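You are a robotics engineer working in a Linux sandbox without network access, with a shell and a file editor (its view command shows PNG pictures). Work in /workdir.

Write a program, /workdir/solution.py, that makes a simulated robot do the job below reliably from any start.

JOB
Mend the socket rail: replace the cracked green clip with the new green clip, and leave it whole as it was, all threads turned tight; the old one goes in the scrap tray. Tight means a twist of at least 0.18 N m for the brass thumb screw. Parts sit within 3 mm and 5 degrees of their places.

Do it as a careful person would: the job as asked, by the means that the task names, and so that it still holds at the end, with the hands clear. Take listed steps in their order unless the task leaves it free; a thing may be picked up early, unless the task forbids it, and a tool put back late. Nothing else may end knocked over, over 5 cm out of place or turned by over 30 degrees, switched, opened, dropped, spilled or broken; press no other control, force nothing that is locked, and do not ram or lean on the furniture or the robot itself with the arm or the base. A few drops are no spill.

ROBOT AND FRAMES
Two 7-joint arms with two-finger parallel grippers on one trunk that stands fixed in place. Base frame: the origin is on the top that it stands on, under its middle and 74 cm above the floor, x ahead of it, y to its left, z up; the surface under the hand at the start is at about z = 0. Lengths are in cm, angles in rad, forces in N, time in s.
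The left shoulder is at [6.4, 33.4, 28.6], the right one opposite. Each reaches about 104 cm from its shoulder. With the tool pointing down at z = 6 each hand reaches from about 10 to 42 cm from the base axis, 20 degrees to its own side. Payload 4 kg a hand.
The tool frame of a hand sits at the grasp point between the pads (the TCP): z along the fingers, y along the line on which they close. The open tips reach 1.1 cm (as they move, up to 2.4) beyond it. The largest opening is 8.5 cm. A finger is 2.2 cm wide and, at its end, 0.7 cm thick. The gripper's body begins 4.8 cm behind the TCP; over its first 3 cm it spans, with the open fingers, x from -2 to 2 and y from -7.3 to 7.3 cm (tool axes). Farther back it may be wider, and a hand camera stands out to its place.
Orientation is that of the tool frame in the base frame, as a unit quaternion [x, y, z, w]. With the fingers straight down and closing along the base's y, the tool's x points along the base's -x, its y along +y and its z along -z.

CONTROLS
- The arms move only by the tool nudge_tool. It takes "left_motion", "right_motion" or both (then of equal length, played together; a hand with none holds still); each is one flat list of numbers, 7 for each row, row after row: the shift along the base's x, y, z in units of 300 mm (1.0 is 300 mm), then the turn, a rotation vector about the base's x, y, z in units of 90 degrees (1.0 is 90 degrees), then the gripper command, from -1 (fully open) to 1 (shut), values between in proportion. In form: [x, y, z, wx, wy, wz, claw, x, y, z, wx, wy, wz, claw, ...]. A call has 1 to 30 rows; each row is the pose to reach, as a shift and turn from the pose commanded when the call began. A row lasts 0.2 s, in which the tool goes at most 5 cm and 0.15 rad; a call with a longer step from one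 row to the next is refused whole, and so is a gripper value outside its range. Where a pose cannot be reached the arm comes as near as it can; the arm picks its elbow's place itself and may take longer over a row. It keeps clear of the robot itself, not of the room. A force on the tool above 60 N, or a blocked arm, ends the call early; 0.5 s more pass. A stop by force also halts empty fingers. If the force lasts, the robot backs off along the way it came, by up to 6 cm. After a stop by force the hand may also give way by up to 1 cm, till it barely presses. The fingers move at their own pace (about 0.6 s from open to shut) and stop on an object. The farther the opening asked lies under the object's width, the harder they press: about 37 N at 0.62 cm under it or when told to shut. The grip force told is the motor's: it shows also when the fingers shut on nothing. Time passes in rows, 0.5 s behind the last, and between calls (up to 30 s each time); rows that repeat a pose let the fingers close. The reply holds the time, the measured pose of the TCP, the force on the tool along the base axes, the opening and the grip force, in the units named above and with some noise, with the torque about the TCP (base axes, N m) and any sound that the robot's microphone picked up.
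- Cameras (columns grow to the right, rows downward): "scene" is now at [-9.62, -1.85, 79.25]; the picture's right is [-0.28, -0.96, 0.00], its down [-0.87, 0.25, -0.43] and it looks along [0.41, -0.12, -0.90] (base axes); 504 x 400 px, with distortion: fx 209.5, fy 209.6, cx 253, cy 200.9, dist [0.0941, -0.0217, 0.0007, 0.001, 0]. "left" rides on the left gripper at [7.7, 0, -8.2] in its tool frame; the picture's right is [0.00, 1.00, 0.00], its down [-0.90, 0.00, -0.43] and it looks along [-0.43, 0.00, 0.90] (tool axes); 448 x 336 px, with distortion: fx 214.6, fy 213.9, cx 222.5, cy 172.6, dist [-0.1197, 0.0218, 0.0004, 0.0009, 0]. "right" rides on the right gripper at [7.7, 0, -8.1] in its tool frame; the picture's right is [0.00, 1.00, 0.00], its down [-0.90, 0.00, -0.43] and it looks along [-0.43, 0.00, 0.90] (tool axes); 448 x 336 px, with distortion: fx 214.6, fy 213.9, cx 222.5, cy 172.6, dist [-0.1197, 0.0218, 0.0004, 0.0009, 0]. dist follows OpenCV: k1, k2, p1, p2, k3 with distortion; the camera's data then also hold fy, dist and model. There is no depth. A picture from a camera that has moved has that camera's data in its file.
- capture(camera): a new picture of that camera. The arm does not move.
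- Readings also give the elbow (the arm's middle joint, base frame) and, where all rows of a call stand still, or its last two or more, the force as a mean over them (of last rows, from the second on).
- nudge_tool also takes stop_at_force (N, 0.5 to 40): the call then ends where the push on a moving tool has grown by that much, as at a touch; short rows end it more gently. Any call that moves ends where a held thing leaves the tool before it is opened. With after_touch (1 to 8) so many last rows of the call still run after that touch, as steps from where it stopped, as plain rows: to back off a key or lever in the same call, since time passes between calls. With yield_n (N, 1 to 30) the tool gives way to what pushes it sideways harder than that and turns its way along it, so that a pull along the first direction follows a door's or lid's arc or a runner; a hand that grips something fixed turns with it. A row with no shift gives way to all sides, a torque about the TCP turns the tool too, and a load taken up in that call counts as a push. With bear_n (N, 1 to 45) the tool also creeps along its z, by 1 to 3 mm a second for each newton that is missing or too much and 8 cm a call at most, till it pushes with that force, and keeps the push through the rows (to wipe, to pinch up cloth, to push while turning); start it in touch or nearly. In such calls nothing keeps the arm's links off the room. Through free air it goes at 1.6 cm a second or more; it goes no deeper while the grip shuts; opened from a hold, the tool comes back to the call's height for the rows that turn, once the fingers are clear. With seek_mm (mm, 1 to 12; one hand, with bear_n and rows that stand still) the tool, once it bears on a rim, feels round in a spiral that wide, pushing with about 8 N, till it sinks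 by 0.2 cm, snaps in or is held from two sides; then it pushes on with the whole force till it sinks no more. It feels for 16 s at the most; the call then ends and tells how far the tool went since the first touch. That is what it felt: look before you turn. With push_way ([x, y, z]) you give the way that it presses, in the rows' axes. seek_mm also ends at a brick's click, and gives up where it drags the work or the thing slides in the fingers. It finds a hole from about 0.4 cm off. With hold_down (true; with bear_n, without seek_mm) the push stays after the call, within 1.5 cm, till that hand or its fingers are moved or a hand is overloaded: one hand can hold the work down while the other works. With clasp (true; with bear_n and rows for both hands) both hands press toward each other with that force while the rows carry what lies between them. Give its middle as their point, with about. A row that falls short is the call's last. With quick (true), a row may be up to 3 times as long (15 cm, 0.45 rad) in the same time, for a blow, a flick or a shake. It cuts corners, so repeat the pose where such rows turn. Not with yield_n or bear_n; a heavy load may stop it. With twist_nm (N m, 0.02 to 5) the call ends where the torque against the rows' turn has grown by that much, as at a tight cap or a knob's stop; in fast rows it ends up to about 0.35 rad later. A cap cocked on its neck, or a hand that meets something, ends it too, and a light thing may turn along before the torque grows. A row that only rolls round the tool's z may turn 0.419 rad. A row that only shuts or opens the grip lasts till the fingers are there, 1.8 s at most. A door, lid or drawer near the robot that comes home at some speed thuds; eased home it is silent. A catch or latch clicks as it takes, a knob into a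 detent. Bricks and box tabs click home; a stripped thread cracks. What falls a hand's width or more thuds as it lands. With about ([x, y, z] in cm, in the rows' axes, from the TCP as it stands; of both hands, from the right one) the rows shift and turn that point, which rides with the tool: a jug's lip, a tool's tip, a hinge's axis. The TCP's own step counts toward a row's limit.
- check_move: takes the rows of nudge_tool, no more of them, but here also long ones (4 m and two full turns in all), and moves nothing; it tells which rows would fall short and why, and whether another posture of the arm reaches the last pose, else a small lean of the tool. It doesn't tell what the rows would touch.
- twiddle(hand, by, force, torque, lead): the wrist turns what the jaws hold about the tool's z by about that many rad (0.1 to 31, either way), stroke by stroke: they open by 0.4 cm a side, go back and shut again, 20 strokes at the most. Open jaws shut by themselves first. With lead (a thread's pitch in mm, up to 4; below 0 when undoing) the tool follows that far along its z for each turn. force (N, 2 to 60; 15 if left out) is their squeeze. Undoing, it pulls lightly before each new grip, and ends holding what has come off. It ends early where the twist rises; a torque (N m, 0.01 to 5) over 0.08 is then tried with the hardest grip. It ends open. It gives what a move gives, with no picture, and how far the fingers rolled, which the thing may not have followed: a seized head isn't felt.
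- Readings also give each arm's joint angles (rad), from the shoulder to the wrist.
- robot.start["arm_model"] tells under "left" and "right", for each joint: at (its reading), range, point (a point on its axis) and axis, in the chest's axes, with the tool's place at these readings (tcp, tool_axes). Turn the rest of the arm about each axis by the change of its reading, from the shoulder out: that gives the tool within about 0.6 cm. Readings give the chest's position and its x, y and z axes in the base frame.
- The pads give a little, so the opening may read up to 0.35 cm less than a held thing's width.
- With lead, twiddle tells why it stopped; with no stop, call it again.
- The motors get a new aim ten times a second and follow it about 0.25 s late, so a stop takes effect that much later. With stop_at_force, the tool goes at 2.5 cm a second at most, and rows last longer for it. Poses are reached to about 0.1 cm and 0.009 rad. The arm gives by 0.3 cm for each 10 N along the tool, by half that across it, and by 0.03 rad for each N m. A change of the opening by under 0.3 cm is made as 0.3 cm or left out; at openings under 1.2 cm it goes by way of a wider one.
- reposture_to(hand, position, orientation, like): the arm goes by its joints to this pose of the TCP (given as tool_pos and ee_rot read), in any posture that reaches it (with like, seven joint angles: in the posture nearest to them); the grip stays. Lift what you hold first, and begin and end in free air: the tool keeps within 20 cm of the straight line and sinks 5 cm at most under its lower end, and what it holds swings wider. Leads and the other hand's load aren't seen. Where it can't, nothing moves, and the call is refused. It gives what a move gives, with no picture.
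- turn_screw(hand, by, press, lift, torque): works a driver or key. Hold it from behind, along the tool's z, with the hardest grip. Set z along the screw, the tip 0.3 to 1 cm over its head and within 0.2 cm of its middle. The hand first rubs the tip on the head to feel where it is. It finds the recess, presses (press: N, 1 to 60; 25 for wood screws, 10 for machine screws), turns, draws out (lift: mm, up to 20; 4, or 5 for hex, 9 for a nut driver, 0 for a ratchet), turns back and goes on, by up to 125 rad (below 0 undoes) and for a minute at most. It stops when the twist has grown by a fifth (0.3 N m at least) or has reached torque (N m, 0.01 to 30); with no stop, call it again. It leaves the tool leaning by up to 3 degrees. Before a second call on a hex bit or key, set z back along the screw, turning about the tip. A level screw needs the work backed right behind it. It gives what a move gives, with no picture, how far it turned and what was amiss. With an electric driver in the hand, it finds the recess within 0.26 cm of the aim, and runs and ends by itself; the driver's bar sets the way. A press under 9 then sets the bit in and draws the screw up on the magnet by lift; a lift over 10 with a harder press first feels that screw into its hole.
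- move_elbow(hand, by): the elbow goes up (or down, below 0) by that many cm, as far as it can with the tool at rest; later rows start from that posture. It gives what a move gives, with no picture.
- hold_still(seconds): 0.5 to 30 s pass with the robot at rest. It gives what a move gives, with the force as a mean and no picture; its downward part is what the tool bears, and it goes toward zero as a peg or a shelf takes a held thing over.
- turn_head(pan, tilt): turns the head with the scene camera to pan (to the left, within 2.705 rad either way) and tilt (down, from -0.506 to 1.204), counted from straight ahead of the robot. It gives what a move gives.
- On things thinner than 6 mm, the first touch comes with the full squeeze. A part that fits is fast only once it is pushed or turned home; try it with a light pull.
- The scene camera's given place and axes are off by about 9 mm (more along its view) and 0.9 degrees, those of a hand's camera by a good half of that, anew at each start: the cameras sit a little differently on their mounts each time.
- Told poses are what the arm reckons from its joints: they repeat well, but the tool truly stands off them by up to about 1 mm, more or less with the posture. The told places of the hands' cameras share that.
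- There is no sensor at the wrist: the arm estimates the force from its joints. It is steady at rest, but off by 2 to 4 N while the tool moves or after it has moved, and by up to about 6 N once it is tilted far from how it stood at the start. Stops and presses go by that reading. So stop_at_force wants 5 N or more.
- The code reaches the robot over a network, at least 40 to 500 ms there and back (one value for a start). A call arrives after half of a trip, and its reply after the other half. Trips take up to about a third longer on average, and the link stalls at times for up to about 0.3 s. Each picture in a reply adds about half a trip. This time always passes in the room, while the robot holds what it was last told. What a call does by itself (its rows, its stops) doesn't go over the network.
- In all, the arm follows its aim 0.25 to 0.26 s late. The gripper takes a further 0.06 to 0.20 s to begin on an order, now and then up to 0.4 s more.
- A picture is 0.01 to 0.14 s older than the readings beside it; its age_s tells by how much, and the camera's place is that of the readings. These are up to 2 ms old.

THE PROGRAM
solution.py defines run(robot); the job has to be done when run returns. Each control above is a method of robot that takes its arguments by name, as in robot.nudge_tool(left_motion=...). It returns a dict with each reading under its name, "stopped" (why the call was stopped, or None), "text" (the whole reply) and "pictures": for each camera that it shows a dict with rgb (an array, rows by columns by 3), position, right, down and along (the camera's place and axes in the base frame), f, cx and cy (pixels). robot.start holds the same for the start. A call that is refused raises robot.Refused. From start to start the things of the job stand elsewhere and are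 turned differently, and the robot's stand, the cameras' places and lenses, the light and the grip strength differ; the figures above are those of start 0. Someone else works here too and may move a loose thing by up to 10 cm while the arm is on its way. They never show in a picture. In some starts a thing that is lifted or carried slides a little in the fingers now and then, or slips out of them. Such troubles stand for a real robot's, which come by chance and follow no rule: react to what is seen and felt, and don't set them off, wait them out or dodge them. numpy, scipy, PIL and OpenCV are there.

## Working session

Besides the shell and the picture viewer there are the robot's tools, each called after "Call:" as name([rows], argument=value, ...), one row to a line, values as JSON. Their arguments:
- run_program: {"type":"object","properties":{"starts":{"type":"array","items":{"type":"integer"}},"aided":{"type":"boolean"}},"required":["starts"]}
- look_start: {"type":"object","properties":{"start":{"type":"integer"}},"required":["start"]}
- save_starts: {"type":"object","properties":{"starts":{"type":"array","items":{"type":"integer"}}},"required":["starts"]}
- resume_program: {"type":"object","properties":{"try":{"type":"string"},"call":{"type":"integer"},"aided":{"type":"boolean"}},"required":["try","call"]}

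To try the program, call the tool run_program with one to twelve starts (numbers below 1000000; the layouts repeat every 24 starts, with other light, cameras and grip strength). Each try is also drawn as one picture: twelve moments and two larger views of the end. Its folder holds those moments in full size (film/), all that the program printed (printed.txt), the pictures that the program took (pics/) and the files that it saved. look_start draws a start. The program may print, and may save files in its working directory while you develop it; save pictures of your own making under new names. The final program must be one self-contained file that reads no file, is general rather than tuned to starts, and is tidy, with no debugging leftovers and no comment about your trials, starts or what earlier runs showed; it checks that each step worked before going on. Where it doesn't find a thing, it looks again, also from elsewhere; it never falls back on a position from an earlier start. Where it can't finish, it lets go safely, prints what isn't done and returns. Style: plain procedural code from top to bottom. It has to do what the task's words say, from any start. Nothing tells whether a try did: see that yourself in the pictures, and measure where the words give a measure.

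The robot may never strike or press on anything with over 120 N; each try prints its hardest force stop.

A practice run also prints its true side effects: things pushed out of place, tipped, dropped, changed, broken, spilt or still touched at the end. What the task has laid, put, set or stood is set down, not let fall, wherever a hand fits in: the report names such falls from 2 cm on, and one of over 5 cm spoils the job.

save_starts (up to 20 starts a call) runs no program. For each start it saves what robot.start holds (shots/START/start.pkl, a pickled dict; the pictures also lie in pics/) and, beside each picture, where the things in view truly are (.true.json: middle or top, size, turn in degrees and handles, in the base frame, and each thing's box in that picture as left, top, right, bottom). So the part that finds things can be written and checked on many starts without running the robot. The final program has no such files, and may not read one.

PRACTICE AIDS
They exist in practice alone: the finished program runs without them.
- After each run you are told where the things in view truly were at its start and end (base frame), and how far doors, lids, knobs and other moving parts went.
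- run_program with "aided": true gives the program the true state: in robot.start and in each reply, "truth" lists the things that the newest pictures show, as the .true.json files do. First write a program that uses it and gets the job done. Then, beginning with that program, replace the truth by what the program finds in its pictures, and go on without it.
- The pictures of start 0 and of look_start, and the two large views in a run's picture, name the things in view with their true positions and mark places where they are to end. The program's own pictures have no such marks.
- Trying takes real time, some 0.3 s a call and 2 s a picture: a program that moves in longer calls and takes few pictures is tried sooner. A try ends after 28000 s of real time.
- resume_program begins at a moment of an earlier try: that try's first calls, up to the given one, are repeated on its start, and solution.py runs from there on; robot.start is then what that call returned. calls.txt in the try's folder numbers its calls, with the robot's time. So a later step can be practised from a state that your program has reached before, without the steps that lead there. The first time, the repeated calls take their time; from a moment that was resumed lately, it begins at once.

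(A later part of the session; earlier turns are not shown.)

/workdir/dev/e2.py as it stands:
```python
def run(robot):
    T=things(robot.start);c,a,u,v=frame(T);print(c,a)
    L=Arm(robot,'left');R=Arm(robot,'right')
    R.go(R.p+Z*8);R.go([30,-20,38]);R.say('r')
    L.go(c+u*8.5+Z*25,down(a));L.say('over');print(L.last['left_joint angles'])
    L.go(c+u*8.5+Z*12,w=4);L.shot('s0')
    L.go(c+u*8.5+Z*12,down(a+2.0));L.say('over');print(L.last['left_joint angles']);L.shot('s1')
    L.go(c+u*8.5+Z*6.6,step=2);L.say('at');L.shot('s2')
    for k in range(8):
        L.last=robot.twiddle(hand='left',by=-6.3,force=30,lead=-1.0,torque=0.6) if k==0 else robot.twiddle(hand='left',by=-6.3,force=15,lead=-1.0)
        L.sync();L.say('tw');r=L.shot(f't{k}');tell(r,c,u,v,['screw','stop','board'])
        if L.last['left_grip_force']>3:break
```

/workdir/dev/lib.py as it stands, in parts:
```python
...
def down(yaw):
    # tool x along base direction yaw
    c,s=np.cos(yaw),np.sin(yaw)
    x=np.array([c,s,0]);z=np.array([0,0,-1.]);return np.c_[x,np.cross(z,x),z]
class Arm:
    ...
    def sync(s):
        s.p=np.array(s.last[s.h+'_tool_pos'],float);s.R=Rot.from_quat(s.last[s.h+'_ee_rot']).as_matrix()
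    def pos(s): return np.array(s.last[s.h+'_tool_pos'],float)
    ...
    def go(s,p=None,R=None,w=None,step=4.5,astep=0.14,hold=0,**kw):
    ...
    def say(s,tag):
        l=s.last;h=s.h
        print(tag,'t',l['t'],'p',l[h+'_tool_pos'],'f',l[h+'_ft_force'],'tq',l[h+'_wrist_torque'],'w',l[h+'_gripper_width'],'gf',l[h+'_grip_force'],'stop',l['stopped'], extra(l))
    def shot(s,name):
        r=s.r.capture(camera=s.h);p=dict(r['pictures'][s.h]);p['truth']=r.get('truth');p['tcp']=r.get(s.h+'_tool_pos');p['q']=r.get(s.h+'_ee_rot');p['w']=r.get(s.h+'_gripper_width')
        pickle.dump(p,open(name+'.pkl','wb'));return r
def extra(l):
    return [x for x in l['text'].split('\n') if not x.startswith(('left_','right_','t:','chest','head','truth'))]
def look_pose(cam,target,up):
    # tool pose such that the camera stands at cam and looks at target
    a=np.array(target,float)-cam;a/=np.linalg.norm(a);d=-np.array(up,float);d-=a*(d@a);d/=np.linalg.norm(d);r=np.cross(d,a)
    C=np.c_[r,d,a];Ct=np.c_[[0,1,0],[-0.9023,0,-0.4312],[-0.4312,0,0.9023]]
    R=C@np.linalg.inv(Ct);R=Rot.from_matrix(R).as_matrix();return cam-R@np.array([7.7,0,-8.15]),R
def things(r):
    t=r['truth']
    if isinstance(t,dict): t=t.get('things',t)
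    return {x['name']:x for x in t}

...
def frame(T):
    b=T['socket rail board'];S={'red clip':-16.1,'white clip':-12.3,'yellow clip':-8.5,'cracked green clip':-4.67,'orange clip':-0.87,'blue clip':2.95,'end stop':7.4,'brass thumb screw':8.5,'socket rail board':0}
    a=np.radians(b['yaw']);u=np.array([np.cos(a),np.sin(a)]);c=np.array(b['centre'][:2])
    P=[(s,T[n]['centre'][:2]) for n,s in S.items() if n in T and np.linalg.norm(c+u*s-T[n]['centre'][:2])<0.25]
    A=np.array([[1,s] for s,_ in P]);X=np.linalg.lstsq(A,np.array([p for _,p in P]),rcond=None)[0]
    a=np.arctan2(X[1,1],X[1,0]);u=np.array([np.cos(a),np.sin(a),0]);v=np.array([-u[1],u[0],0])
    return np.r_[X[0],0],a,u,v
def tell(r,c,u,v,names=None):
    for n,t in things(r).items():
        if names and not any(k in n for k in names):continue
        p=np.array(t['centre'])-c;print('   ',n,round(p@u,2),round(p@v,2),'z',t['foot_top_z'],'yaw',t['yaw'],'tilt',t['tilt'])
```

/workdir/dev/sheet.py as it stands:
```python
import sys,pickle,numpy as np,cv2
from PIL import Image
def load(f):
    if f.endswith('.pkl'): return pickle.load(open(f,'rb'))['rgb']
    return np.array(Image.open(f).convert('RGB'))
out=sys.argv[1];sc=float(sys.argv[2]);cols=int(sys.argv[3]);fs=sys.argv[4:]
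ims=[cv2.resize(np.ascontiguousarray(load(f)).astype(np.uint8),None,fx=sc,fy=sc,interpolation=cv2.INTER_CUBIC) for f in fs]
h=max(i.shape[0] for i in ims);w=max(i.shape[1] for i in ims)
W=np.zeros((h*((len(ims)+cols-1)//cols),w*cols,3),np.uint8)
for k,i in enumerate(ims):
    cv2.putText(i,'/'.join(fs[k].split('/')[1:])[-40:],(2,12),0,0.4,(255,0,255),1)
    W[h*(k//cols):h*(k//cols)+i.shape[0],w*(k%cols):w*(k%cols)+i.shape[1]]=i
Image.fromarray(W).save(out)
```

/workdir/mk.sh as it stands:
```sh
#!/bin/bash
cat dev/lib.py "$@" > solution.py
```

View /workdir/pics/a.png

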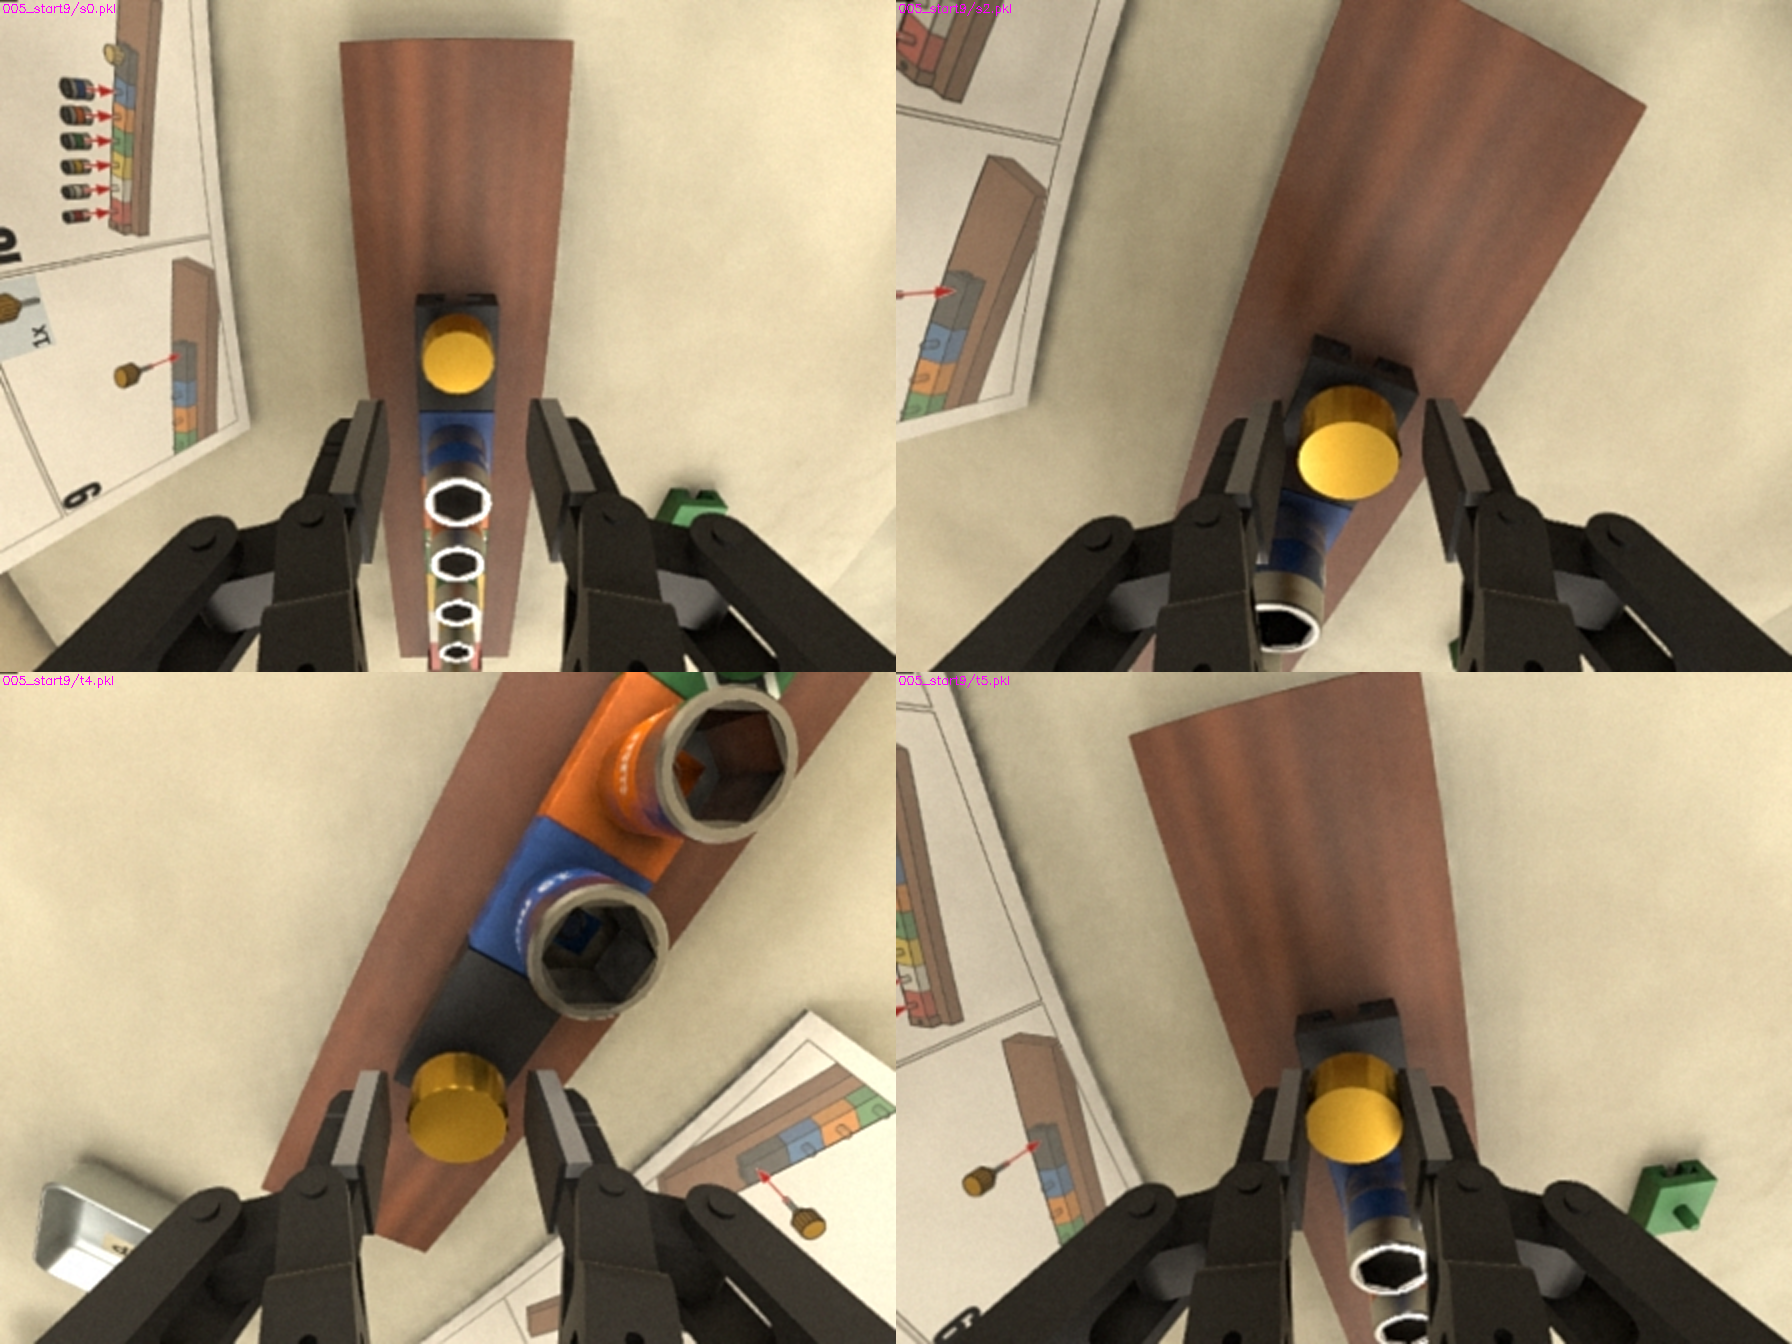

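```bash
cd /workdir; cat > dev/e3.py <<'E'
def run(robot):
    L=Arm(robot,'left')
    T=things(robot.start);c,a,u,v=frame(T);print(c,a)
    def P(s,t,z):return c+u*s+v*t+Z*z
    def see(n,names):
        L.say(n);r=L.shot(n);tell(r,c,u,v,names+['board']);return things(r)
    L.go(L.p+u*1.2,step=0.3);see('drag',['screw','stop'])
    L.go(L.p-Z*0.3,step=0.3);L.go(w=4.4,hold=2);T=see('rel',['screw','stop'])
    L.go(L.p+Z*4);L.go(R=down(a));T=see('rel2',['screw','stop'])
    for k,n in enumerate(['end stop','blue clip','orange clip']):
        s=(np.array(T[n]['centre'])-c)@u
        L.go(P(s,0,11),down(a),w=4.6);L.go(P(s,0,4.85),step=1.5);L.go(w=2.5,hold=3);see(f'grip{k}',[n,'screw'])
        L.go(P(12.5,0,4.85),step=0.6);see(f'off{k}',[n,'screw'])
        L.go(P(12.5,0,6.5),step=1);see(f'up{k}',[n,'screw'])
        L.go(P(12.5,-11,6.5),step=2);L.go(P(6+6*k,-11,6.5),step=2);L.go(P(6+6*k,-11,2.65),step=.6);see(f'down{k}',[n,'screw'])
        L.go(w=4.6,hold=2);L.go(L.p+Z*8.5);see(f'left{k}',[n,'screw']);L.go(P(5,0,11));T=see(f'rail{k}',['clip'])
    L.go(P(6,0,5.5));see('tip',[])
    L.go(P(6,0,11))
    s=(np.array(T['cracked green clip']['centre'])-c)@u
    L.go(P(s,0,11),w=3.6);L.go(P(s,0,7.3),step=1.5);L.go(w=1.0,hold=3);see('sock',['green'])
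    for k in range(6):
        L.go(L.p+Z*0.15,hold=2);see(f'pull{k}',['green'])
E
./mk.sh dev/e3.py
```

```text
(no output)
```

Call:
resume_program(try="runs/005_start9", call=21, aided=true)

```text
start 9: the program ran to its end; ended at 312 s after 78 calls; force stops 0; side effects: sr socket green is still touched; picture: runs/006_start9/film.png
truly, at the start (base frame, cm): socket rail board middle [43.7, 34.0, 1.9], turned -129.0 degrees; red clip middle [53.9, 46.5, 3.6], turned -129.0 degrees; red-banded socket middle [53.9, 46.5, 5.6], turned -129.0 degrees; white clip middle [51.5, 43.5, 3.6], turned -129.0 degrees; white-banded socket middle [51.5, 43.5, 5.6], turned -129.0 degrees; yellow clip middle [49.1, 40.6, 3.6], turned -129.0 degrees; yellow-banded socket middle [49.1, 40.6, 5.6], turned -129.0 degrees; green clip middle [35.7, 48.2, 1.4], turned -137.0 degrees; green-banded socket middle [46.7, 37.6, 5.6], turned -129.0 degrees; orange clip middle [44.3, 34.7, 3.6], turned -129.0 degrees; orange-banded socket middle [44.3, 34.7, 5.6], turned -129.0 degrees; blue clip middle [41.8, 31.7, 3.6], turned -129.0 degrees; blue-banded socket middle [41.8, 31.7, 5.6], turned -129.0 degrees; end stop middle [39.0, 28.3, 3.0], turned -129.0 degrees; brass thumb screw middle [38.3, 27.4, 3.8], turned -129.0 degrees; cracked green clip middle [46.7, 37.6, 3.6], turned -129.0 degrees
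truly, at the end (base frame, cm): socket rail board middle [43.6, 34.1, 1.9], turned -130.0 degrees; red clip middle [53.9, 46.5, 3.6], turned -130.0 degrees; red-banded socket middle [53.9, 46.5, 5.6], turned -130.0 degrees; white clip middle [51.5, 43.5, 3.6], turned -130.0 degrees; white-banded socket middle [51.5, 43.5, 5.6], turned -130.0 degrees; yellow clip middle [49.0, 40.6, 3.6], turned -130.0 degrees; yellow-banded socket middle [49.0, 40.6, 5.6], turned -130.0 degrees; green clip middle [35.7, 48.2, 1.4], turned -137.0 degrees; green-banded socket middle [46.7, 37.7, 6.5], turned -130.0 degrees; orange clip middle [31.0, 31.0, 1.9], turned 53.0 degrees; orange-banded socket middle [35.0, 32.5, 1.2], turned -45.0 degrees; blue clip middle [28.2, 28.6, 1.4], turned -130.0 degrees; blue-banded socket middle [35.4, 37.7, 1.3], turned -50.0 degrees; end stop middle [30.8, 37.4, 0.8], turned -113.0 degrees; brass thumb screw middle [30.5, 36.6, 2.2], turned 21.0 degrees; cracked green clip middle [46.6, 37.7, 3.6], turned -130.0 degrees
-0.17, 0.06] w 2.24 gf 36.6 stop None ["left joints allow a turn about the tool's z of: [6.283, -0.349]"]
    socket rail board -0.04 0.07 z [0.0, 3.8] yaw -130.0 tilt 0
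    green clip -5.74 -15.05 z [0.0, 2.8] yaw -137.0 tilt 0
    green-banded socket -4.79 0.12 z [4.0, 7.6] yaw -130.0 tilt 0
    cracked green clip -4.73 0.05 z [2.2, 5.0] yaw -130.0 tilt 0
pull1 t 305.7 p [46.6, 37.68, 7.65] f [-1.0, -0.3, -1.9] tq [0.28, -0.17, -0.04] w 2.24 gf 37.0 stop None ["left joints allow a turn about the tool's z of: [6.283, -0.349]"]
    socket rail board -0.04 0.07 z [0.0, 3.8] yaw -130.0 tilt 0
    green clip -5.74 -15.05 z [0.0, 2.8] yaw -137.0 tilt 0
    green-banded socket -4.79 0.12 z [4.2, 7.8] yaw -130.0 tilt 0
    cracked green clip -4.73 0.05 z [2.2, 5.0] yaw -130.0 tilt 0
pull2 t 307.2 p [46.57, 37.7, 7.74] f [-0.4, -0.5, -1.9] tq [0.3, -0.1, -0.04] w 2.24 gf 36.6 stop None ["left joints allow a turn about the tool's z of: [6.283, -0.349]"]
    socket rail board -0.04 0.07 z [0.0, 3.8] yaw -130.0 tilt 0
    green clip -5.74 -15.05 z [0.0, 2.8] yaw -137.0 tilt 0
    green-banded socket -4.79 0.12 z [4.3, 7.9] yaw -130.0 tilt 0
    cracked green clip -4.73 0.05 z [2.2, 5.0] yaw -130.0 tilt 0
pull3 t 308.6 p [46.57, 37.72, 7.93] f [-0.8, -0.3, -2.3] tq [0.26, -0.17, -0.05] w 2.24 gf 36.5 stop None ["left joints allow a turn about the tool's z of: [6.283, -0.349]"]
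    socket rail board -0.04 0.07 z [0.0, 3.8] yaw -130.0 tilt 0
    green clip -5.74 -15.05 z [0.0, 2.8] yaw -137.0 tilt 0
    green-banded socket -4.79 0.12 z [4.5, 8.1] yaw -130.0 tilt 0
    cracked green clip -4.73 0.05 z [2.2, 5.0] yaw -130.0 tilt 0
pull4 t 310.1 p [46.55, 37.69, 8.0] f [-1.3, -0.4, -2.0] tq [0.28, -0.18, -0.04] w 2.24 gf 36.8 stop None ["left joints allow a turn about the tool's z of: [6.283, -0.349]"]
    socket rail board -0.04 0.07 z [0.0, 3.8] yaw -130.0 tilt 0
    green clip -5.74 -15.05 z [0.0, 2.8] yaw -137.0 tilt 0
    green-banded socket -4.79 0.12 z [4.5, 8.1] yaw -130.0 tilt 0
    cracked green clip -4.73 0.05 z [2.2, 5.0] yaw -130.0 tilt 0
pull5 t 311.6 p [46.55, 37.71, 8.21] f [-0.7, -0.5, -1.4] tq [0.27, -0.15, -0.03] w 2.24 gf 36.5 stop None ["left joints allow a turn about the tool's z of: [6.283, -0.349]"]
    socket rail board -0.04 0.07 z [0.0, 3.8] yaw -130.0 tilt 0
    green clip -5.74 -15.05 z [0.0, 2.8] yaw -137.0 tilt 0
    green-banded socket -4.79 0.12 z [4.7, 8.3] yaw -130.0 tilt 0
    cracked green clip -4.73 0.05 z [2.2, 5.0] yaw -130.0 tilt 0
```

```bash
cd /workdir; cat $(ls -d runs/*/ | tail -1)printed.txt | sed 's/\["left joints allow.*//'
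```

```text
[43.52052937 34.11428177  0.        ] -2.2705972614746908
drag t 232.1 p [37.34, 26.66, 8.05] f [1.3, 1.6, -0.8] tq [-0.1, 0.23, 0.09] w 2.55 gf 36.4 stop None 
    socket rail board 0.02 -0.01 z [0.0, 3.8] yaw -130.0 tilt 0
    end stop 8.54 -0.03 z [2.2, 3.8] yaw -130.0 tilt 0
    brass thumb screw 9.68 0.02 z [2.6, 7.2] yaw 23.0 tilt 4
rel t 234.9 p [37.34, 26.7, 7.67] f [0.4, 1.2, 0.7] tq [-0.06, -0.01, 0.15] w 4.45 gf 0.1 stop None 
    socket rail board 0.02 -0.01 z [0.0, 3.8] yaw -130.0 tilt 0
    end stop 8.54 -0.03 z [2.2, 3.8] yaw -130.0 tilt 0
    brass thumb screw 9.74 -0.06 z [2.2, 6.6] yaw 23.0 tilt 0
rel2 t 237.0 p [37.36, 26.71, 11.67] f [-0.8, 0.0, 0.5] tq [-0.04, -0.08, 0.15] w 4.45 gf 0.0 stop None 
    socket rail board 0.02 -0.01 z [0.0, 3.8] yaw -130.0 tilt 0
    end stop 8.54 -0.03 z [2.2, 3.8] yaw -130.0 tilt 0
    brass thumb screw 9.74 -0.06 z [2.2, 6.6] yaw 23.0 tilt 0
grip0 t 241.6 p [38.08, 27.58, 4.88] f [-0.4, -0.1, 1.2] tq [0.16, -0.14, 0.19] w 3.43 gf 32.0 stop None 
    socket rail board 0.02 -0.01 z [0.0, 3.8] yaw -130.0 tilt 0
    end stop 8.55 0.11 z [2.2, 3.8] yaw -129.0 tilt 0
    brass thumb screw 9.7 0.3 z [2.2, 6.6] yaw 23.0 tilt 1
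off0 t 243.9 p [35.5, 24.47, 4.9] f [-0.6, 1.4, 1.3] tq [-0.14, 0.01, -0.02] w 3.43 gf 31.5 stop None 
    socket rail board 0.02 -0.01 z [0.0, 3.8] yaw -130.0 tilt 0
    end stop 12.67 0.19 z [2.2, 3.8] yaw -129.0 tilt 0
    brass thumb screw 14.01 0.0 z [1.8, 6.9] yaw 23.0 tilt 18
up0 t 245.2 p [35.51, 24.5, 6.54] f [-0.1, 1.2, -0.1] tq [-0.14, -0.1, -0.13] w 3.43 gf 32.0 stop None 
    socket rail board 0.02 -0.01 z [0.0, 3.8] yaw -130.0 tilt 0
    end stop 12.6 0.12 z [3.9, 5.5] yaw -129.0 tilt 0
    brass thumb screw 13.67 0.24 z [3.3, 7.7] yaw 31.0 tilt 0
down0 t 251.5 p [31.19, 36.66, 2.72] f [0.0, 1.0, 5.7] tq [-0.1, 0.01, 0.08] w 3.43 gf 32.3 stop None 
    socket rail board 0.02 -0.01 z [0.0, 3.8] yaw -130.0 tilt 0
    end stop 5.97 -10.95 z [0.0, 1.6] yaw -129.0 tilt 0
    brass thumb screw 7.19 -10.84 z [0.0, 4.4] yaw 31.0 tilt 1
left0 t 254.6 p [31.17, 36.6, 11.21] f [-0.6, 0.3, -0.3] tq [0.07, -0.07, -0.01] w 4.63 gf 0.1 stop None 
    socket rail board 0.02 -0.01 z [0.0, 3.8] yaw -130.0 tilt 0
    end stop 6.05 -10.88 z [0.0, 1.6] yaw -129.0 tilt 0
    brass thumb screw 7.12 -10.76 z [0.0, 4.4] yaw 31.0 tilt 0
rail0 t 256.2 p [40.25, 30.35, 10.98] f [-1.4, 1.6, -0.5] tq [-0.19, -0.17, -0.01] w 4.63 gf 0.1 stop None 
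    socket rail board 0.02 -0.01 z [0.0, 3.8] yaw -130.0 tilt 0
    red clip -16.16 -0.04 z [2.2, 5.0] yaw -130.0 tilt 0
    white clip -12.25 -0.02 z [2.2, 5.0] yaw -130.0 tilt 0
    yellow clip -8.49 0.01 z [2.2, 5.0] yaw -130.0 tilt 0
    green clip -5.74 -15.05 z [0.0, 2.8] yaw -137.0 tilt 0
    orange clip -0.9 0.0 z [2.2, 5.0] yaw -130.0 tilt 0
    blue clip 2.94 0.1 z [2.2, 5.0] yaw -130.0 tilt 0
    cracked green clip -4.73 0.05 z [2.2, 5.0] yaw -130.0 tilt 0
grip1 t 260.8 p [41.61, 31.93, 4.88] f [-0.1, 0.2, 0.8] tq [-0.08, 0.01, 0.11] w 3.41 gf 36.1 stop None 
    socket rail board 0.02 -0.01 z [0.0, 3.8] yaw -130.0 tilt 0
    blue clip 2.94 0.1 z [2.2, 5.0] yaw -130.0 tilt 0
    brass thumb screw 7.12 -10.76 z [0.0, 4.4] yaw 31.0 tilt 0
off1 t 264.9 p [35.44, 24.6, 4.89] f [-0.3, 0.4, 0.1] tq [0.23, 0.17, 0.12] w 3.41 gf 36.2 stop None 
    socket rail board 0.02 -0.01 z [0.0, 3.8] yaw -130.0 tilt 0
    blue clip 12.52 0.06 z [2.2, 5.0] yaw -131.0 tilt 0
    brass thumb screw 7.12 -10.76 z [0.0, 4.4] yaw 31.0 tilt 0
up1 t 266.2 p [35.41, 24.6, 6.48] f [-0.5, 0.7, -2.2] tq [0.17, 0.0, -0.11] w 3.41 gf 36.6 stop None 
    socket rail board 0.02 -0.01 z [0.0, 3.8] yaw -130.0 tilt 0
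    blue clip 12.52 0.06 z [3.8, 6.6] yaw -131.0 tilt 0
    brass thumb screw 7.12 -10.76 z [0.0, 4.4] yaw 31.0 tilt 0
down1 t 270.3 p [29.37, 29.9, 6.49] f [0.4, 0.9, -0.3] tq [-0.09, 0.13, 0.11] w 3.41 gf 36.1 stop None ['left hand out of reach, approached as far as the arm can: row 1 (row 1: joint 4, 7 at its end (1 is at the shoulder); short by 0.5 cm and 0.0 rad)', "left joints allow a turn about the tool's z of: [6.283, -0.349]"]
    socket rail board 0.02 -0.01 z [0.0, 3.8] yaw -130.0 tilt 0
    blue clip 12.33 -7.95 z [3.8, 6.6] yaw -130.0 tilt 0
    brass thumb screw 7.12 -10.76 z [0.0, 4.4] yaw 31.0 tilt 0
left1 t 273.5 p [29.41, 29.93, 15.01] f [-1.1, 0.1, -1.3] tq [0.02, -0.09, -0.05] w 4.6 gf 0.2 stop None 
    socket rail board 0.02 -0.01 z [0.0, 3.8] yaw -130.0 tilt 0
    blue clip 13.09 -8.22 z [0.0, 2.8] yaw -122.0 tilt 0
    brass thumb screw 7.12 -10.76 z [0.0, 4.4] yaw 31.0 tilt 0
rail1 t 275.0 p [40.33, 30.31, 10.97] f [-1.0, 0.5, -0.4] tq [-0.12, -0.24, 0.09] w 4.6 gf 0.1 stop None 
    socket rail board 0.02 -0.01 z [0.0, 3.8] yaw -130.0 tilt 0
    red clip -16.16 -0.04 z [2.2, 5.0] yaw -130.0 tilt 0
    white clip -12.25 -0.02 z [2.2, 5.0] yaw -130.0 tilt 0
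    yellow clip -8.49 0.01 z [2.2, 5.0] yaw -130.0 tilt 0
    green clip -5.74 -15.05 z [0.0, 2.8] yaw -137.0 tilt 0
    orange clip -0.9 0.0 z [2.2, 5.0] yaw -130.0 tilt 0
    blue clip 13.09 -8.22 z [0.0, 2.8] yaw -122.0 tilt 0
    cracked green clip -4.73 0.05 z [2.2, 5.0] yaw -130.0 tilt 0
grip2 t 279.6 p [44.13, 34.89, 4.85] f [-2.0, 1.4, 0.2] tq [0.16, -0.14, 0.11] w 3.41 gf 29.5 stop None 
    socket rail board -0.04 0.07 z [0.0, 3.8] yaw -130.0 tilt 0
    orange clip -0.89 0.14 z [2.2, 5.0] yaw -130.0 tilt 0
    brass thumb screw 7.12 -10.76 z [0.0, 4.4] yaw 31.0 tilt 0
off2 t 285.1 p [35.53, 24.58, 4.85] f [0.3, -0.2, 0.7] tq [0.18, 0.11, 0.02] w 3.41 gf 30.1 stop None 
    socket rail board -0.04 0.07 z [0.0, 3.8] yaw -130.0 tilt 0
    orange clip 12.53 0.2 z [2.2, 5.0] yaw -130.0 tilt 0
    brass thumb screw 7.12 -10.76 z [0.0, 4.4] yaw 31.0 tilt 0
up2 t 286.4 p [35.52, 24.56, 6.56] f [0.1, -1.3, -0.7] tq [0.28, 0.12, -0.09] w 3.41 gf 29.5 stop None 
    socket rail board -0.04 0.07 z [0.0, 3.8] yaw -130.0 tilt 0
    orange clip 12.6 0.12 z [3.9, 6.7] yaw -130.0 tilt 0
    brass thumb screw 7.12 -10.76 z [0.0, 4.4] yaw 31.0 tilt 0
down2 t 290.9 p [29.2, 29.88, 6.52] f [-1.4, -1.2, -1.8] tq [0.19, -0.27, -0.19] w 3.41 gf 30.3 stop None ['left hand out of reach, approached as far as the arm can: row 1 (row 1: joint 4, 7 at its end (1 is at the shoulder); short by 0.5 cm and 0.0 rad)', "left joints allow a turn about the tool's z of: [6.283, -0.349]"]
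    socket rail board -0.04 0.07 z [0.0, 3.8] yaw -130.0 tilt 0
    orange clip 12.46 -8.1 z [3.9, 6.7] yaw -130.0 tilt 0
    brass thumb screw 7.12 -10.76 z [0.0, 4.4] yaw 31.0 tilt 0
left2 t 294.2 p [29.18, 29.85, 15.05] f [0.0, 0.9, -0.5] tq [-0.05, -0.08, -0.07] w 4.6 gf 0.1 stop None 
    socket rail board -0.04 0.07 z [0.0, 3.8] yaw -130.0 tilt 0
    orange clip 10.45 -7.57 z [0.0, 3.8] yaw 53.0 tilt 90
    brass thumb screw 6.48 -11.56 z [-0.5, 4.8] yaw 21.0 tilt 17
rail2 t 295.7 p [40.3, 30.23, 11.02] f [-1.1, 0.8, -2.1] tq [-0.1, -0.15, 0.12] w 4.6 gf 0.0 stop None 
    socket rail board -0.04 0.07 z [0.0, 3.8] yaw -130.0 tilt 0
    red clip -16.16 -0.04 z [2.2, 5.0] yaw -130.0 tilt 0
    white clip -12.25 -0.02 z [2.2, 5.0] yaw -130.0 tilt 0
    yellow clip -8.49 0.01 z [2.2, 5.0] yaw -130.0 tilt 0
    green clip -5.74 -15.05 z [0.0, 2.8] yaw -137.0 tilt 0
    orange clip 10.45 -7.57 z [0.0, 3.8] yaw 53.0 tilt 90
    blue clip 14.09 -8.17 z [0.0, 2.8] yaw -130.0 tilt 0
    cracked green clip -4.73 0.05 z [2.2, 5.0] yaw -130.0 tilt 0
tip t 297.0 p [39.65, 29.49, 5.45] f [-1.0, 0.6, 1.2] tq [-0.06, -0.13, 0.21] w 4.6 gf 0.0 stop None 
    socket rail board -0.04 0.07 z [0.0, 3.8] yaw -130.0 tilt 0
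sock t 302.6 p [46.49, 37.7, 7.28] f [-1.1, -0.1, -0.3] tq [0.17, -0.15, 0.14] w 2.24 gf 37.1 stop None 
    socket rail board -0.04 0.07 z [0.0, 3.8] yaw -130.0 tilt 0
    green clip -5.74 -15.05 z [0.0, 2.8] yaw -137.0 tilt 0
    green-banded socket -4.73 0.05 z [3.8, 7.4] yaw -130.0 tilt 0
    cracked green clip -4.73 0.05 z [2.2, 5.0] yaw -130.0 tilt 0
pull0 t 304.1 p [46.6, 37.71, 7.45] f [-1.7, -0.2, -1.0] tq [0.21, -0.17, 0.06] w 2.24 gf 36.6 stop None 
    socket rail board -0.04 0.07 z [0.0, 3.8] yaw -130.0 tilt 0
    green clip -5.74 -15.05 z [0.0, 2.8] yaw -137.0 tilt 0
    green-banded socket -4.79 0.12 z [4.0, 7.6] yaw -130.0 tilt 0
    cracked green clip -4.73 0.05 z [2.2, 5.0] yaw -130.0 tilt 0
pull1 t 305.7 p [46.6, 37.68, 7.65] f [-1.0, -0.3, -1.9] tq [0.28, -0.17, -0.04] w 2.24 gf 37.0 stop None 
    socket rail board -0.04 0.07 z [0.0, 3.8] yaw -130.0 tilt 0
    green clip -5.74 -15.05 z [0.0, 2.8] yaw -137.0 tilt 0
    green-banded socket -4.79 0.12 z [4.2, 7.8] yaw -130.0 tilt 0
    cracked green clip -4.73 0.05 z [2.2, 5.0] yaw -130.0 tilt 0
pull2 t 307.2 p [46.57, 37.7, 7.74] f [-0.4, -0.5, -1.9] tq [0.3, -0.1, -0.04] w 2.24 gf 36.6 stop None 
    socket rail board -0.04 0.07 z [0.0, 3.8] yaw -130.0 tilt 0
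    green clip -5.74 -15.05 z [0.0, 2.8] yaw -137.0 tilt 0
    green-banded socket -4.79 0.12 z [4.3, 7.9] yaw -130.0 tilt 0
    cracked green clip -4.73 0.05 z [2.2, 5.0] yaw -130.0 tilt 0
pull3 t 308.6 p [46.57, 37.72, 7.93] f [-0.8, -0.3, -2.3] tq [0.26, -0.17, -0.05] w 2.24 gf 36.5 stop None 
    socket rail board -0.04 0.07 z [0.0, 3.8] yaw -130.0 tilt 0
    green clip -5.74 -15.05 z [0.0, 2.8] yaw -137.0 tilt 0
    green-banded socket -4.79 0.12 z [4.5, 8.1] yaw -130.0 tilt 0
    cracked green clip -4.73 0.05 z [2.2, 5.0] yaw -130.0 tilt 0
pull4 t 310.1 p [46.55, 37.69, 8.0] f [-1.3, -0.4, -2.0] tq [0.28, -0.18, -0.04] w 2.24 gf 36.8 stop None 
    socket rail board -0.04 0.07 z [0.0, 3.8] yaw -130.0 tilt 0
    green clip -5.74 -15.05 z [0.0, 2.8] yaw -137.0 tilt 0
    green-banded socket -4.79 0.12 z [4.5, 8.1] yaw -130.0 tilt 0
    cracked green clip -4.73 0.05 z [2.2, 5.0] yaw -130.0 tilt 0
pull5 t 311.6 p [46.55, 37.71, 8.21] f [-0.7, -0.5, -1.4] tq [0.27, -0.15, -0.03] w 2.24 gf 36.5 stop None 
    socket rail board -0.04 0.07 z [0.0, 3.8] yaw -130.0 tilt 0
    green clip -5.74 -15.05 z [0.0, 2.8] yaw -137.0 tilt 0
    green-banded socket -4.79 0.12 z [4.7, 8.3] yaw -130.0 tilt 0
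    cracked green clip -4.73 0.05 z [2.2, 5.0] yaw -130.0 tilt 0
```

```bash
cd /workdir; r=runs/006_start9; python3 dev/sheet.py pics/a.png 1.5 3 $r/off0.pkl $r/left0.pkl $r/off1.pkl $r/left1.pkl $r/rail2.pkl $r/tip.pkl $r/sock.pkl $r/pull5.pkl $r/rail0.pkl
```

```text
(no output)
```

View /workdir/pics/a.png

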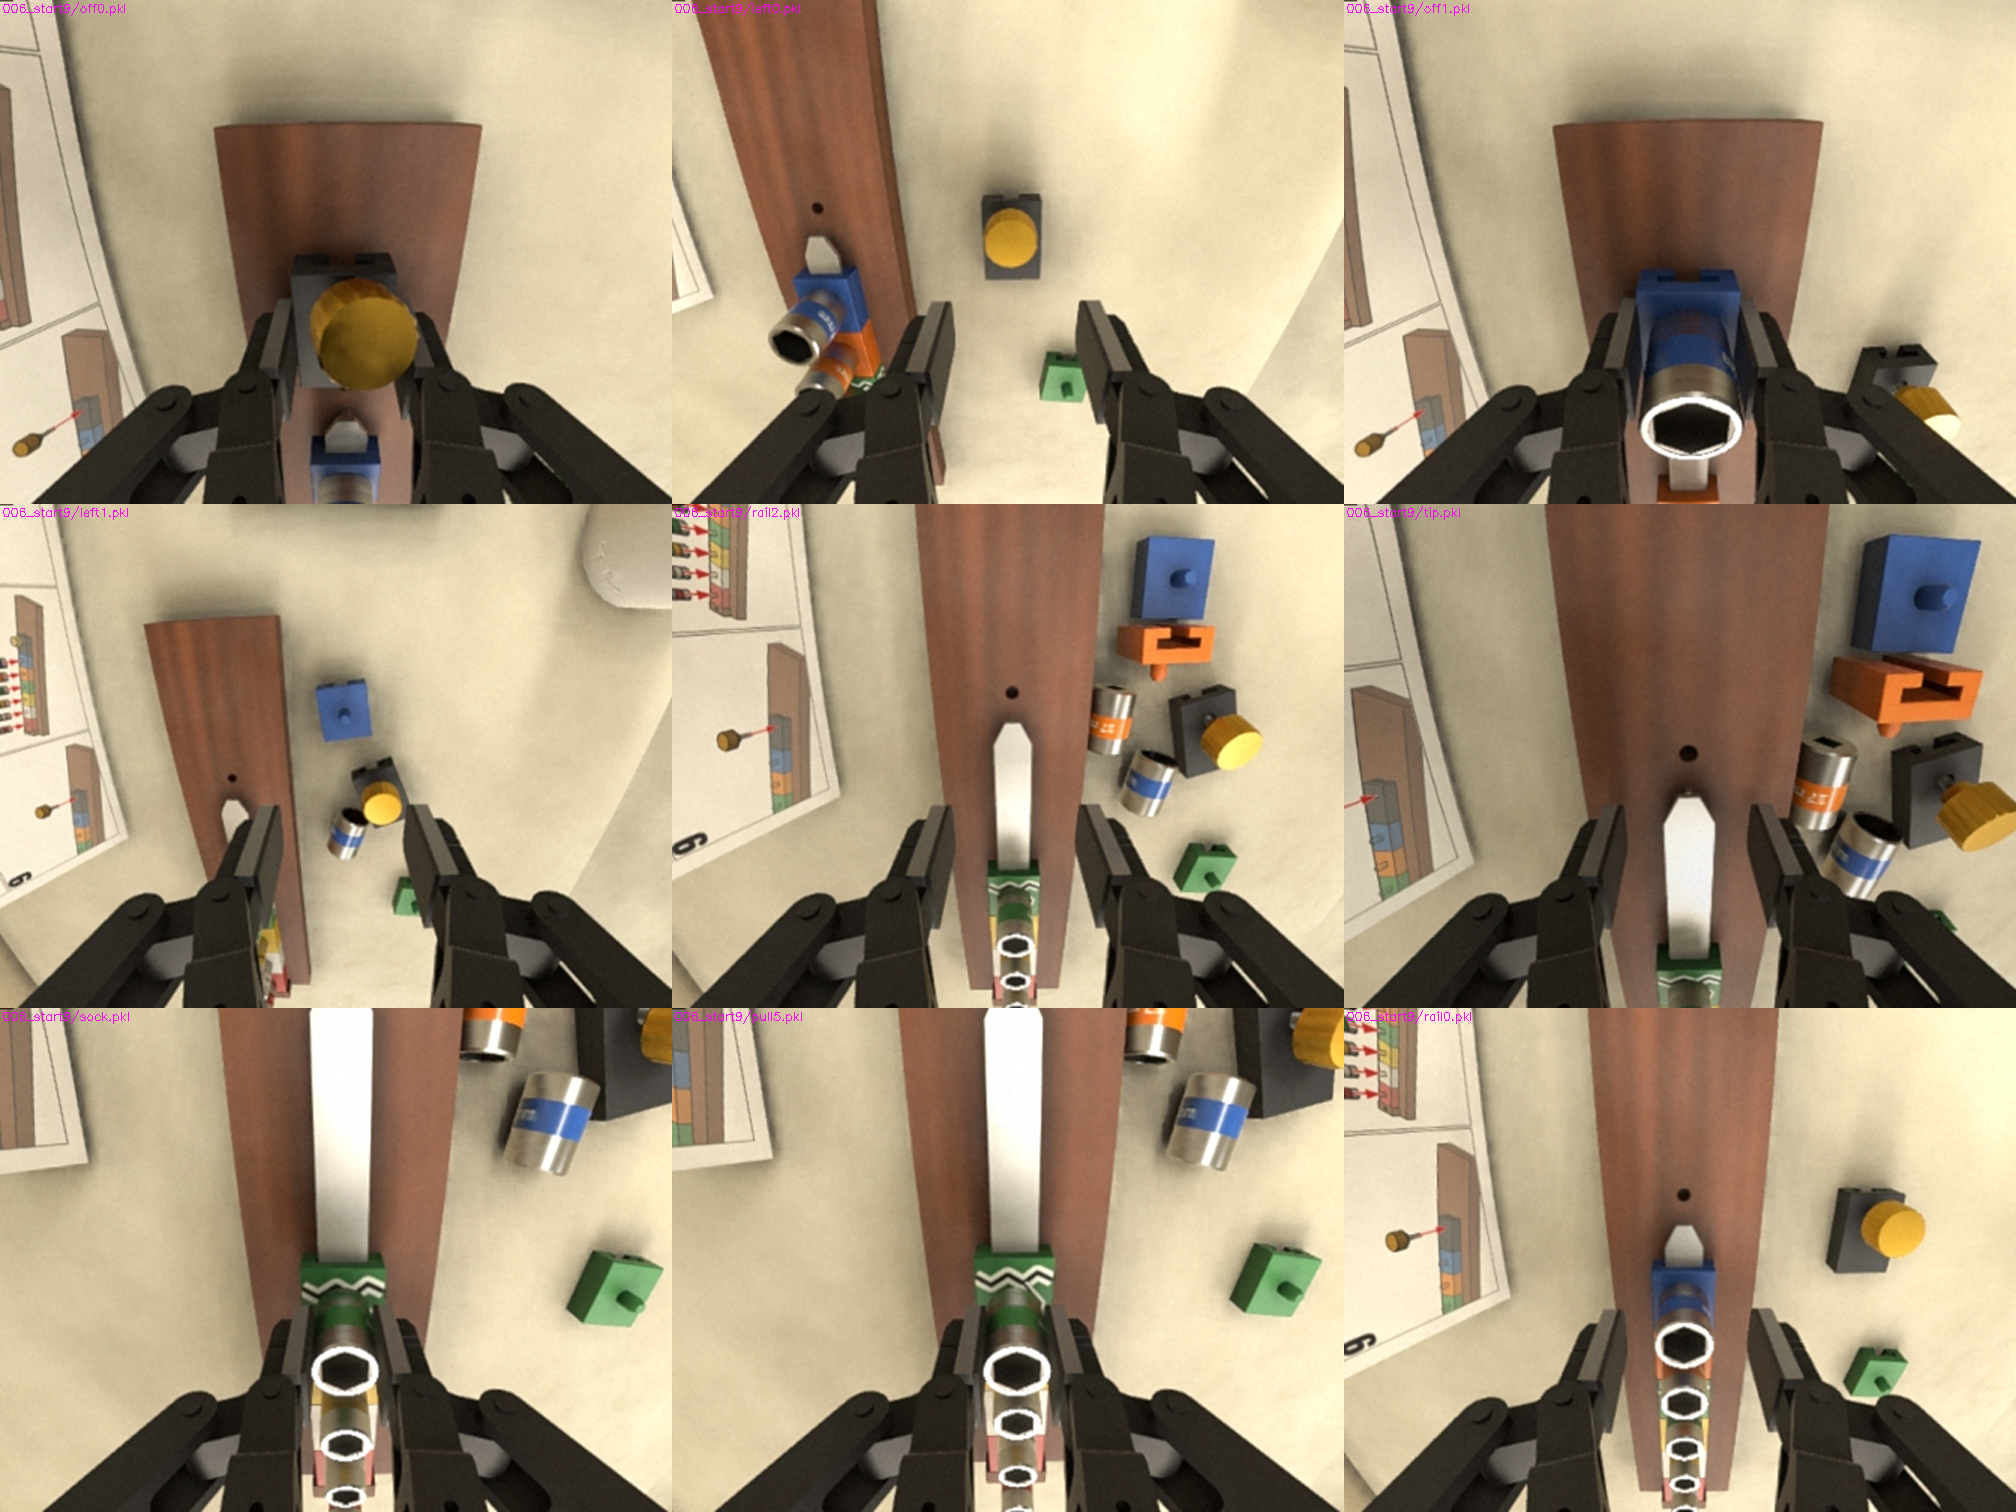

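```bash
cd /workdir; cat >> dev/lib.py <<'E'
def ik(hand,p,R):
    sg=1 if hand=='left' else -1
    w=np.array(p)-R[:,2]*30.95-[6,33*sg,28.57];r=np.hypot(w[0],w[1]);d=np.linalg.norm(w);az=np.arctan2(w[1],w[0])
    q4=np.arccos(np.clip((d*d-42.08**2-31.43**2)/(2*42.08*31.43),-1,1));q2=np.arctan2(r,w[2])-np.arctan2(31.43*np.sin(q4),42.08+31.43*np.cos(q4))
    F=Rot.from_euler('ZY',[az,q2+q4]).as_matrix();M=F.T@R@np.diag([-1,-1,1])
    q5=np.arctan(M[1,2]/M[0,2]);N=Rot.from_euler('Z',-q5).as_matrix()@M;q6=np.arctan2(N[0,2],N[2,2]);q7=np.arctan2(N[1,0],N[1,1])
    return [float(x) for x in (-sg*az,q2,0,q4,sg*q5,q6,sg*q7)]
def repo(A,p,R):
    q=ik(A.h,p,R);t=A.last['t']
    try:
        A.last=A.r.reposture_to(hand=A.h,position=[float(x) for x in p],orientation=[float(x) for x in Rot.from_matrix(R).as_quat()],like=q)
    except A.r.Refused as e:
        print('refused',e);return False
    A.p=np.array(p,float);A.R=R;print('repo',np.round(q,2),A.last[A.h+'_joint angles'],'dt',round(A.last['t']-t,1),np.round(A.pos()-p,2));return True
E
sed -i "s/'chest','head','truth'))/'chest','head','truth','left joints allow','right joints allow'))/" dev/lib.py
cat > dev/e4.py <<'E'
def run(robot):
    T=things(robot.start);c,a,u,v=frame(T);print(c,a)
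    L=Arm(robot,'left');R=Arm(robot,'right')
    def see(n,names):
        L.say(n);r=L.shot(n);tell(r,c,u,v,names+['board']);return things(r)
    R.go(R.p+Z*10)
    p,Q=look_pose(np.array([35.,-28,45]),[-3,0,35],[0,0,1]);print(p,ik('right',p,Q))
    repo(R,[32,-30,38],down(np.radians(-150)));repo(R,[32,-30,38],down(np.radians(-36)));R.shot('pole0')
    for k in (0.3,0.6):
        repo(R,[32,-30,38],down(np.radians(-36))@Rot.from_euler('y',-k).as_matrix());R.shot(f'pole{k}')
    S=c+u*8.5;az=np.arctan2(S[1]-33,S[0]-6)
    L.go(S+Z*25)
    for k,y in enumerate([2.6,1.3,0,-1.3,-2.6]):
        if k==0: repo(L,S+Z*20,down(az+y));L.shot('calh0')
        L.go(S+Z*10.5,down(az+y),astep=0.4 if k else .14);print(L.last['left_joint angles']);L.say('cal');L.shot(f'cal{k}')
    for w in (6.5,4.6,3.4,2.2,0,3.6):
        L.go(w=w,hold=1);L.say('w');L.shot(f'w{w}')
    z=6.9
    L.go(S+Z*z,step=2)
    def roll(ang,dz,astep=0.4,**kw):
        n=int(np.ceil(abs(ang)/astep));rows=[]
        for k in range(1,n+1):rows+=[0,0,dz*k/n/30,0,0,ang*k/n/(np.pi/2),L.g]
        try: L.last=robot.nudge_tool(left_motion=rows,**kw)
        except robot.Refused as e: print(e);return roll(ang,0,astep,**kw)
        L.p=L.p+Z*dz;L.R=Rot.from_euler('z',ang).as_matrix()@L.R
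        if L.last['stopped']:L.sync()
    for k in range(7):
        L.go(w=2.2);L.say('g')
        if k==0:
            for j in range(5):
                roll(0.04,0);L.say('brk')
            roll(5,0.08)
        else: roll(5.2,0.083)
        see(f'un{k}',['screw'])
        if k<6:L.go(w=3.6);roll(-5.2,0)
    L.go(L.p+Z*0.4,hold=2);see('lift',['screw'])
    L.go(L.p-Z*0.45,step=.2,hold=2);see('low',['screw'])
    for k in range(6):
        roll(-5.2,-0.083,twist_nm=0.15);see(f'in{k}',['screw'])
        L.go(w=3.6);roll(5.2,0);L.go(w=2.2)
    for k in range(3):
        L.last=robot.twiddle(hand='left',by=6.3,lead=1.0,torque=0.25);L.sync();see(f'tw{k}',['screw'])
        if L.last['stopped']:break
E
./mk.sh dev/e4.py
```

```text
(no output)
```

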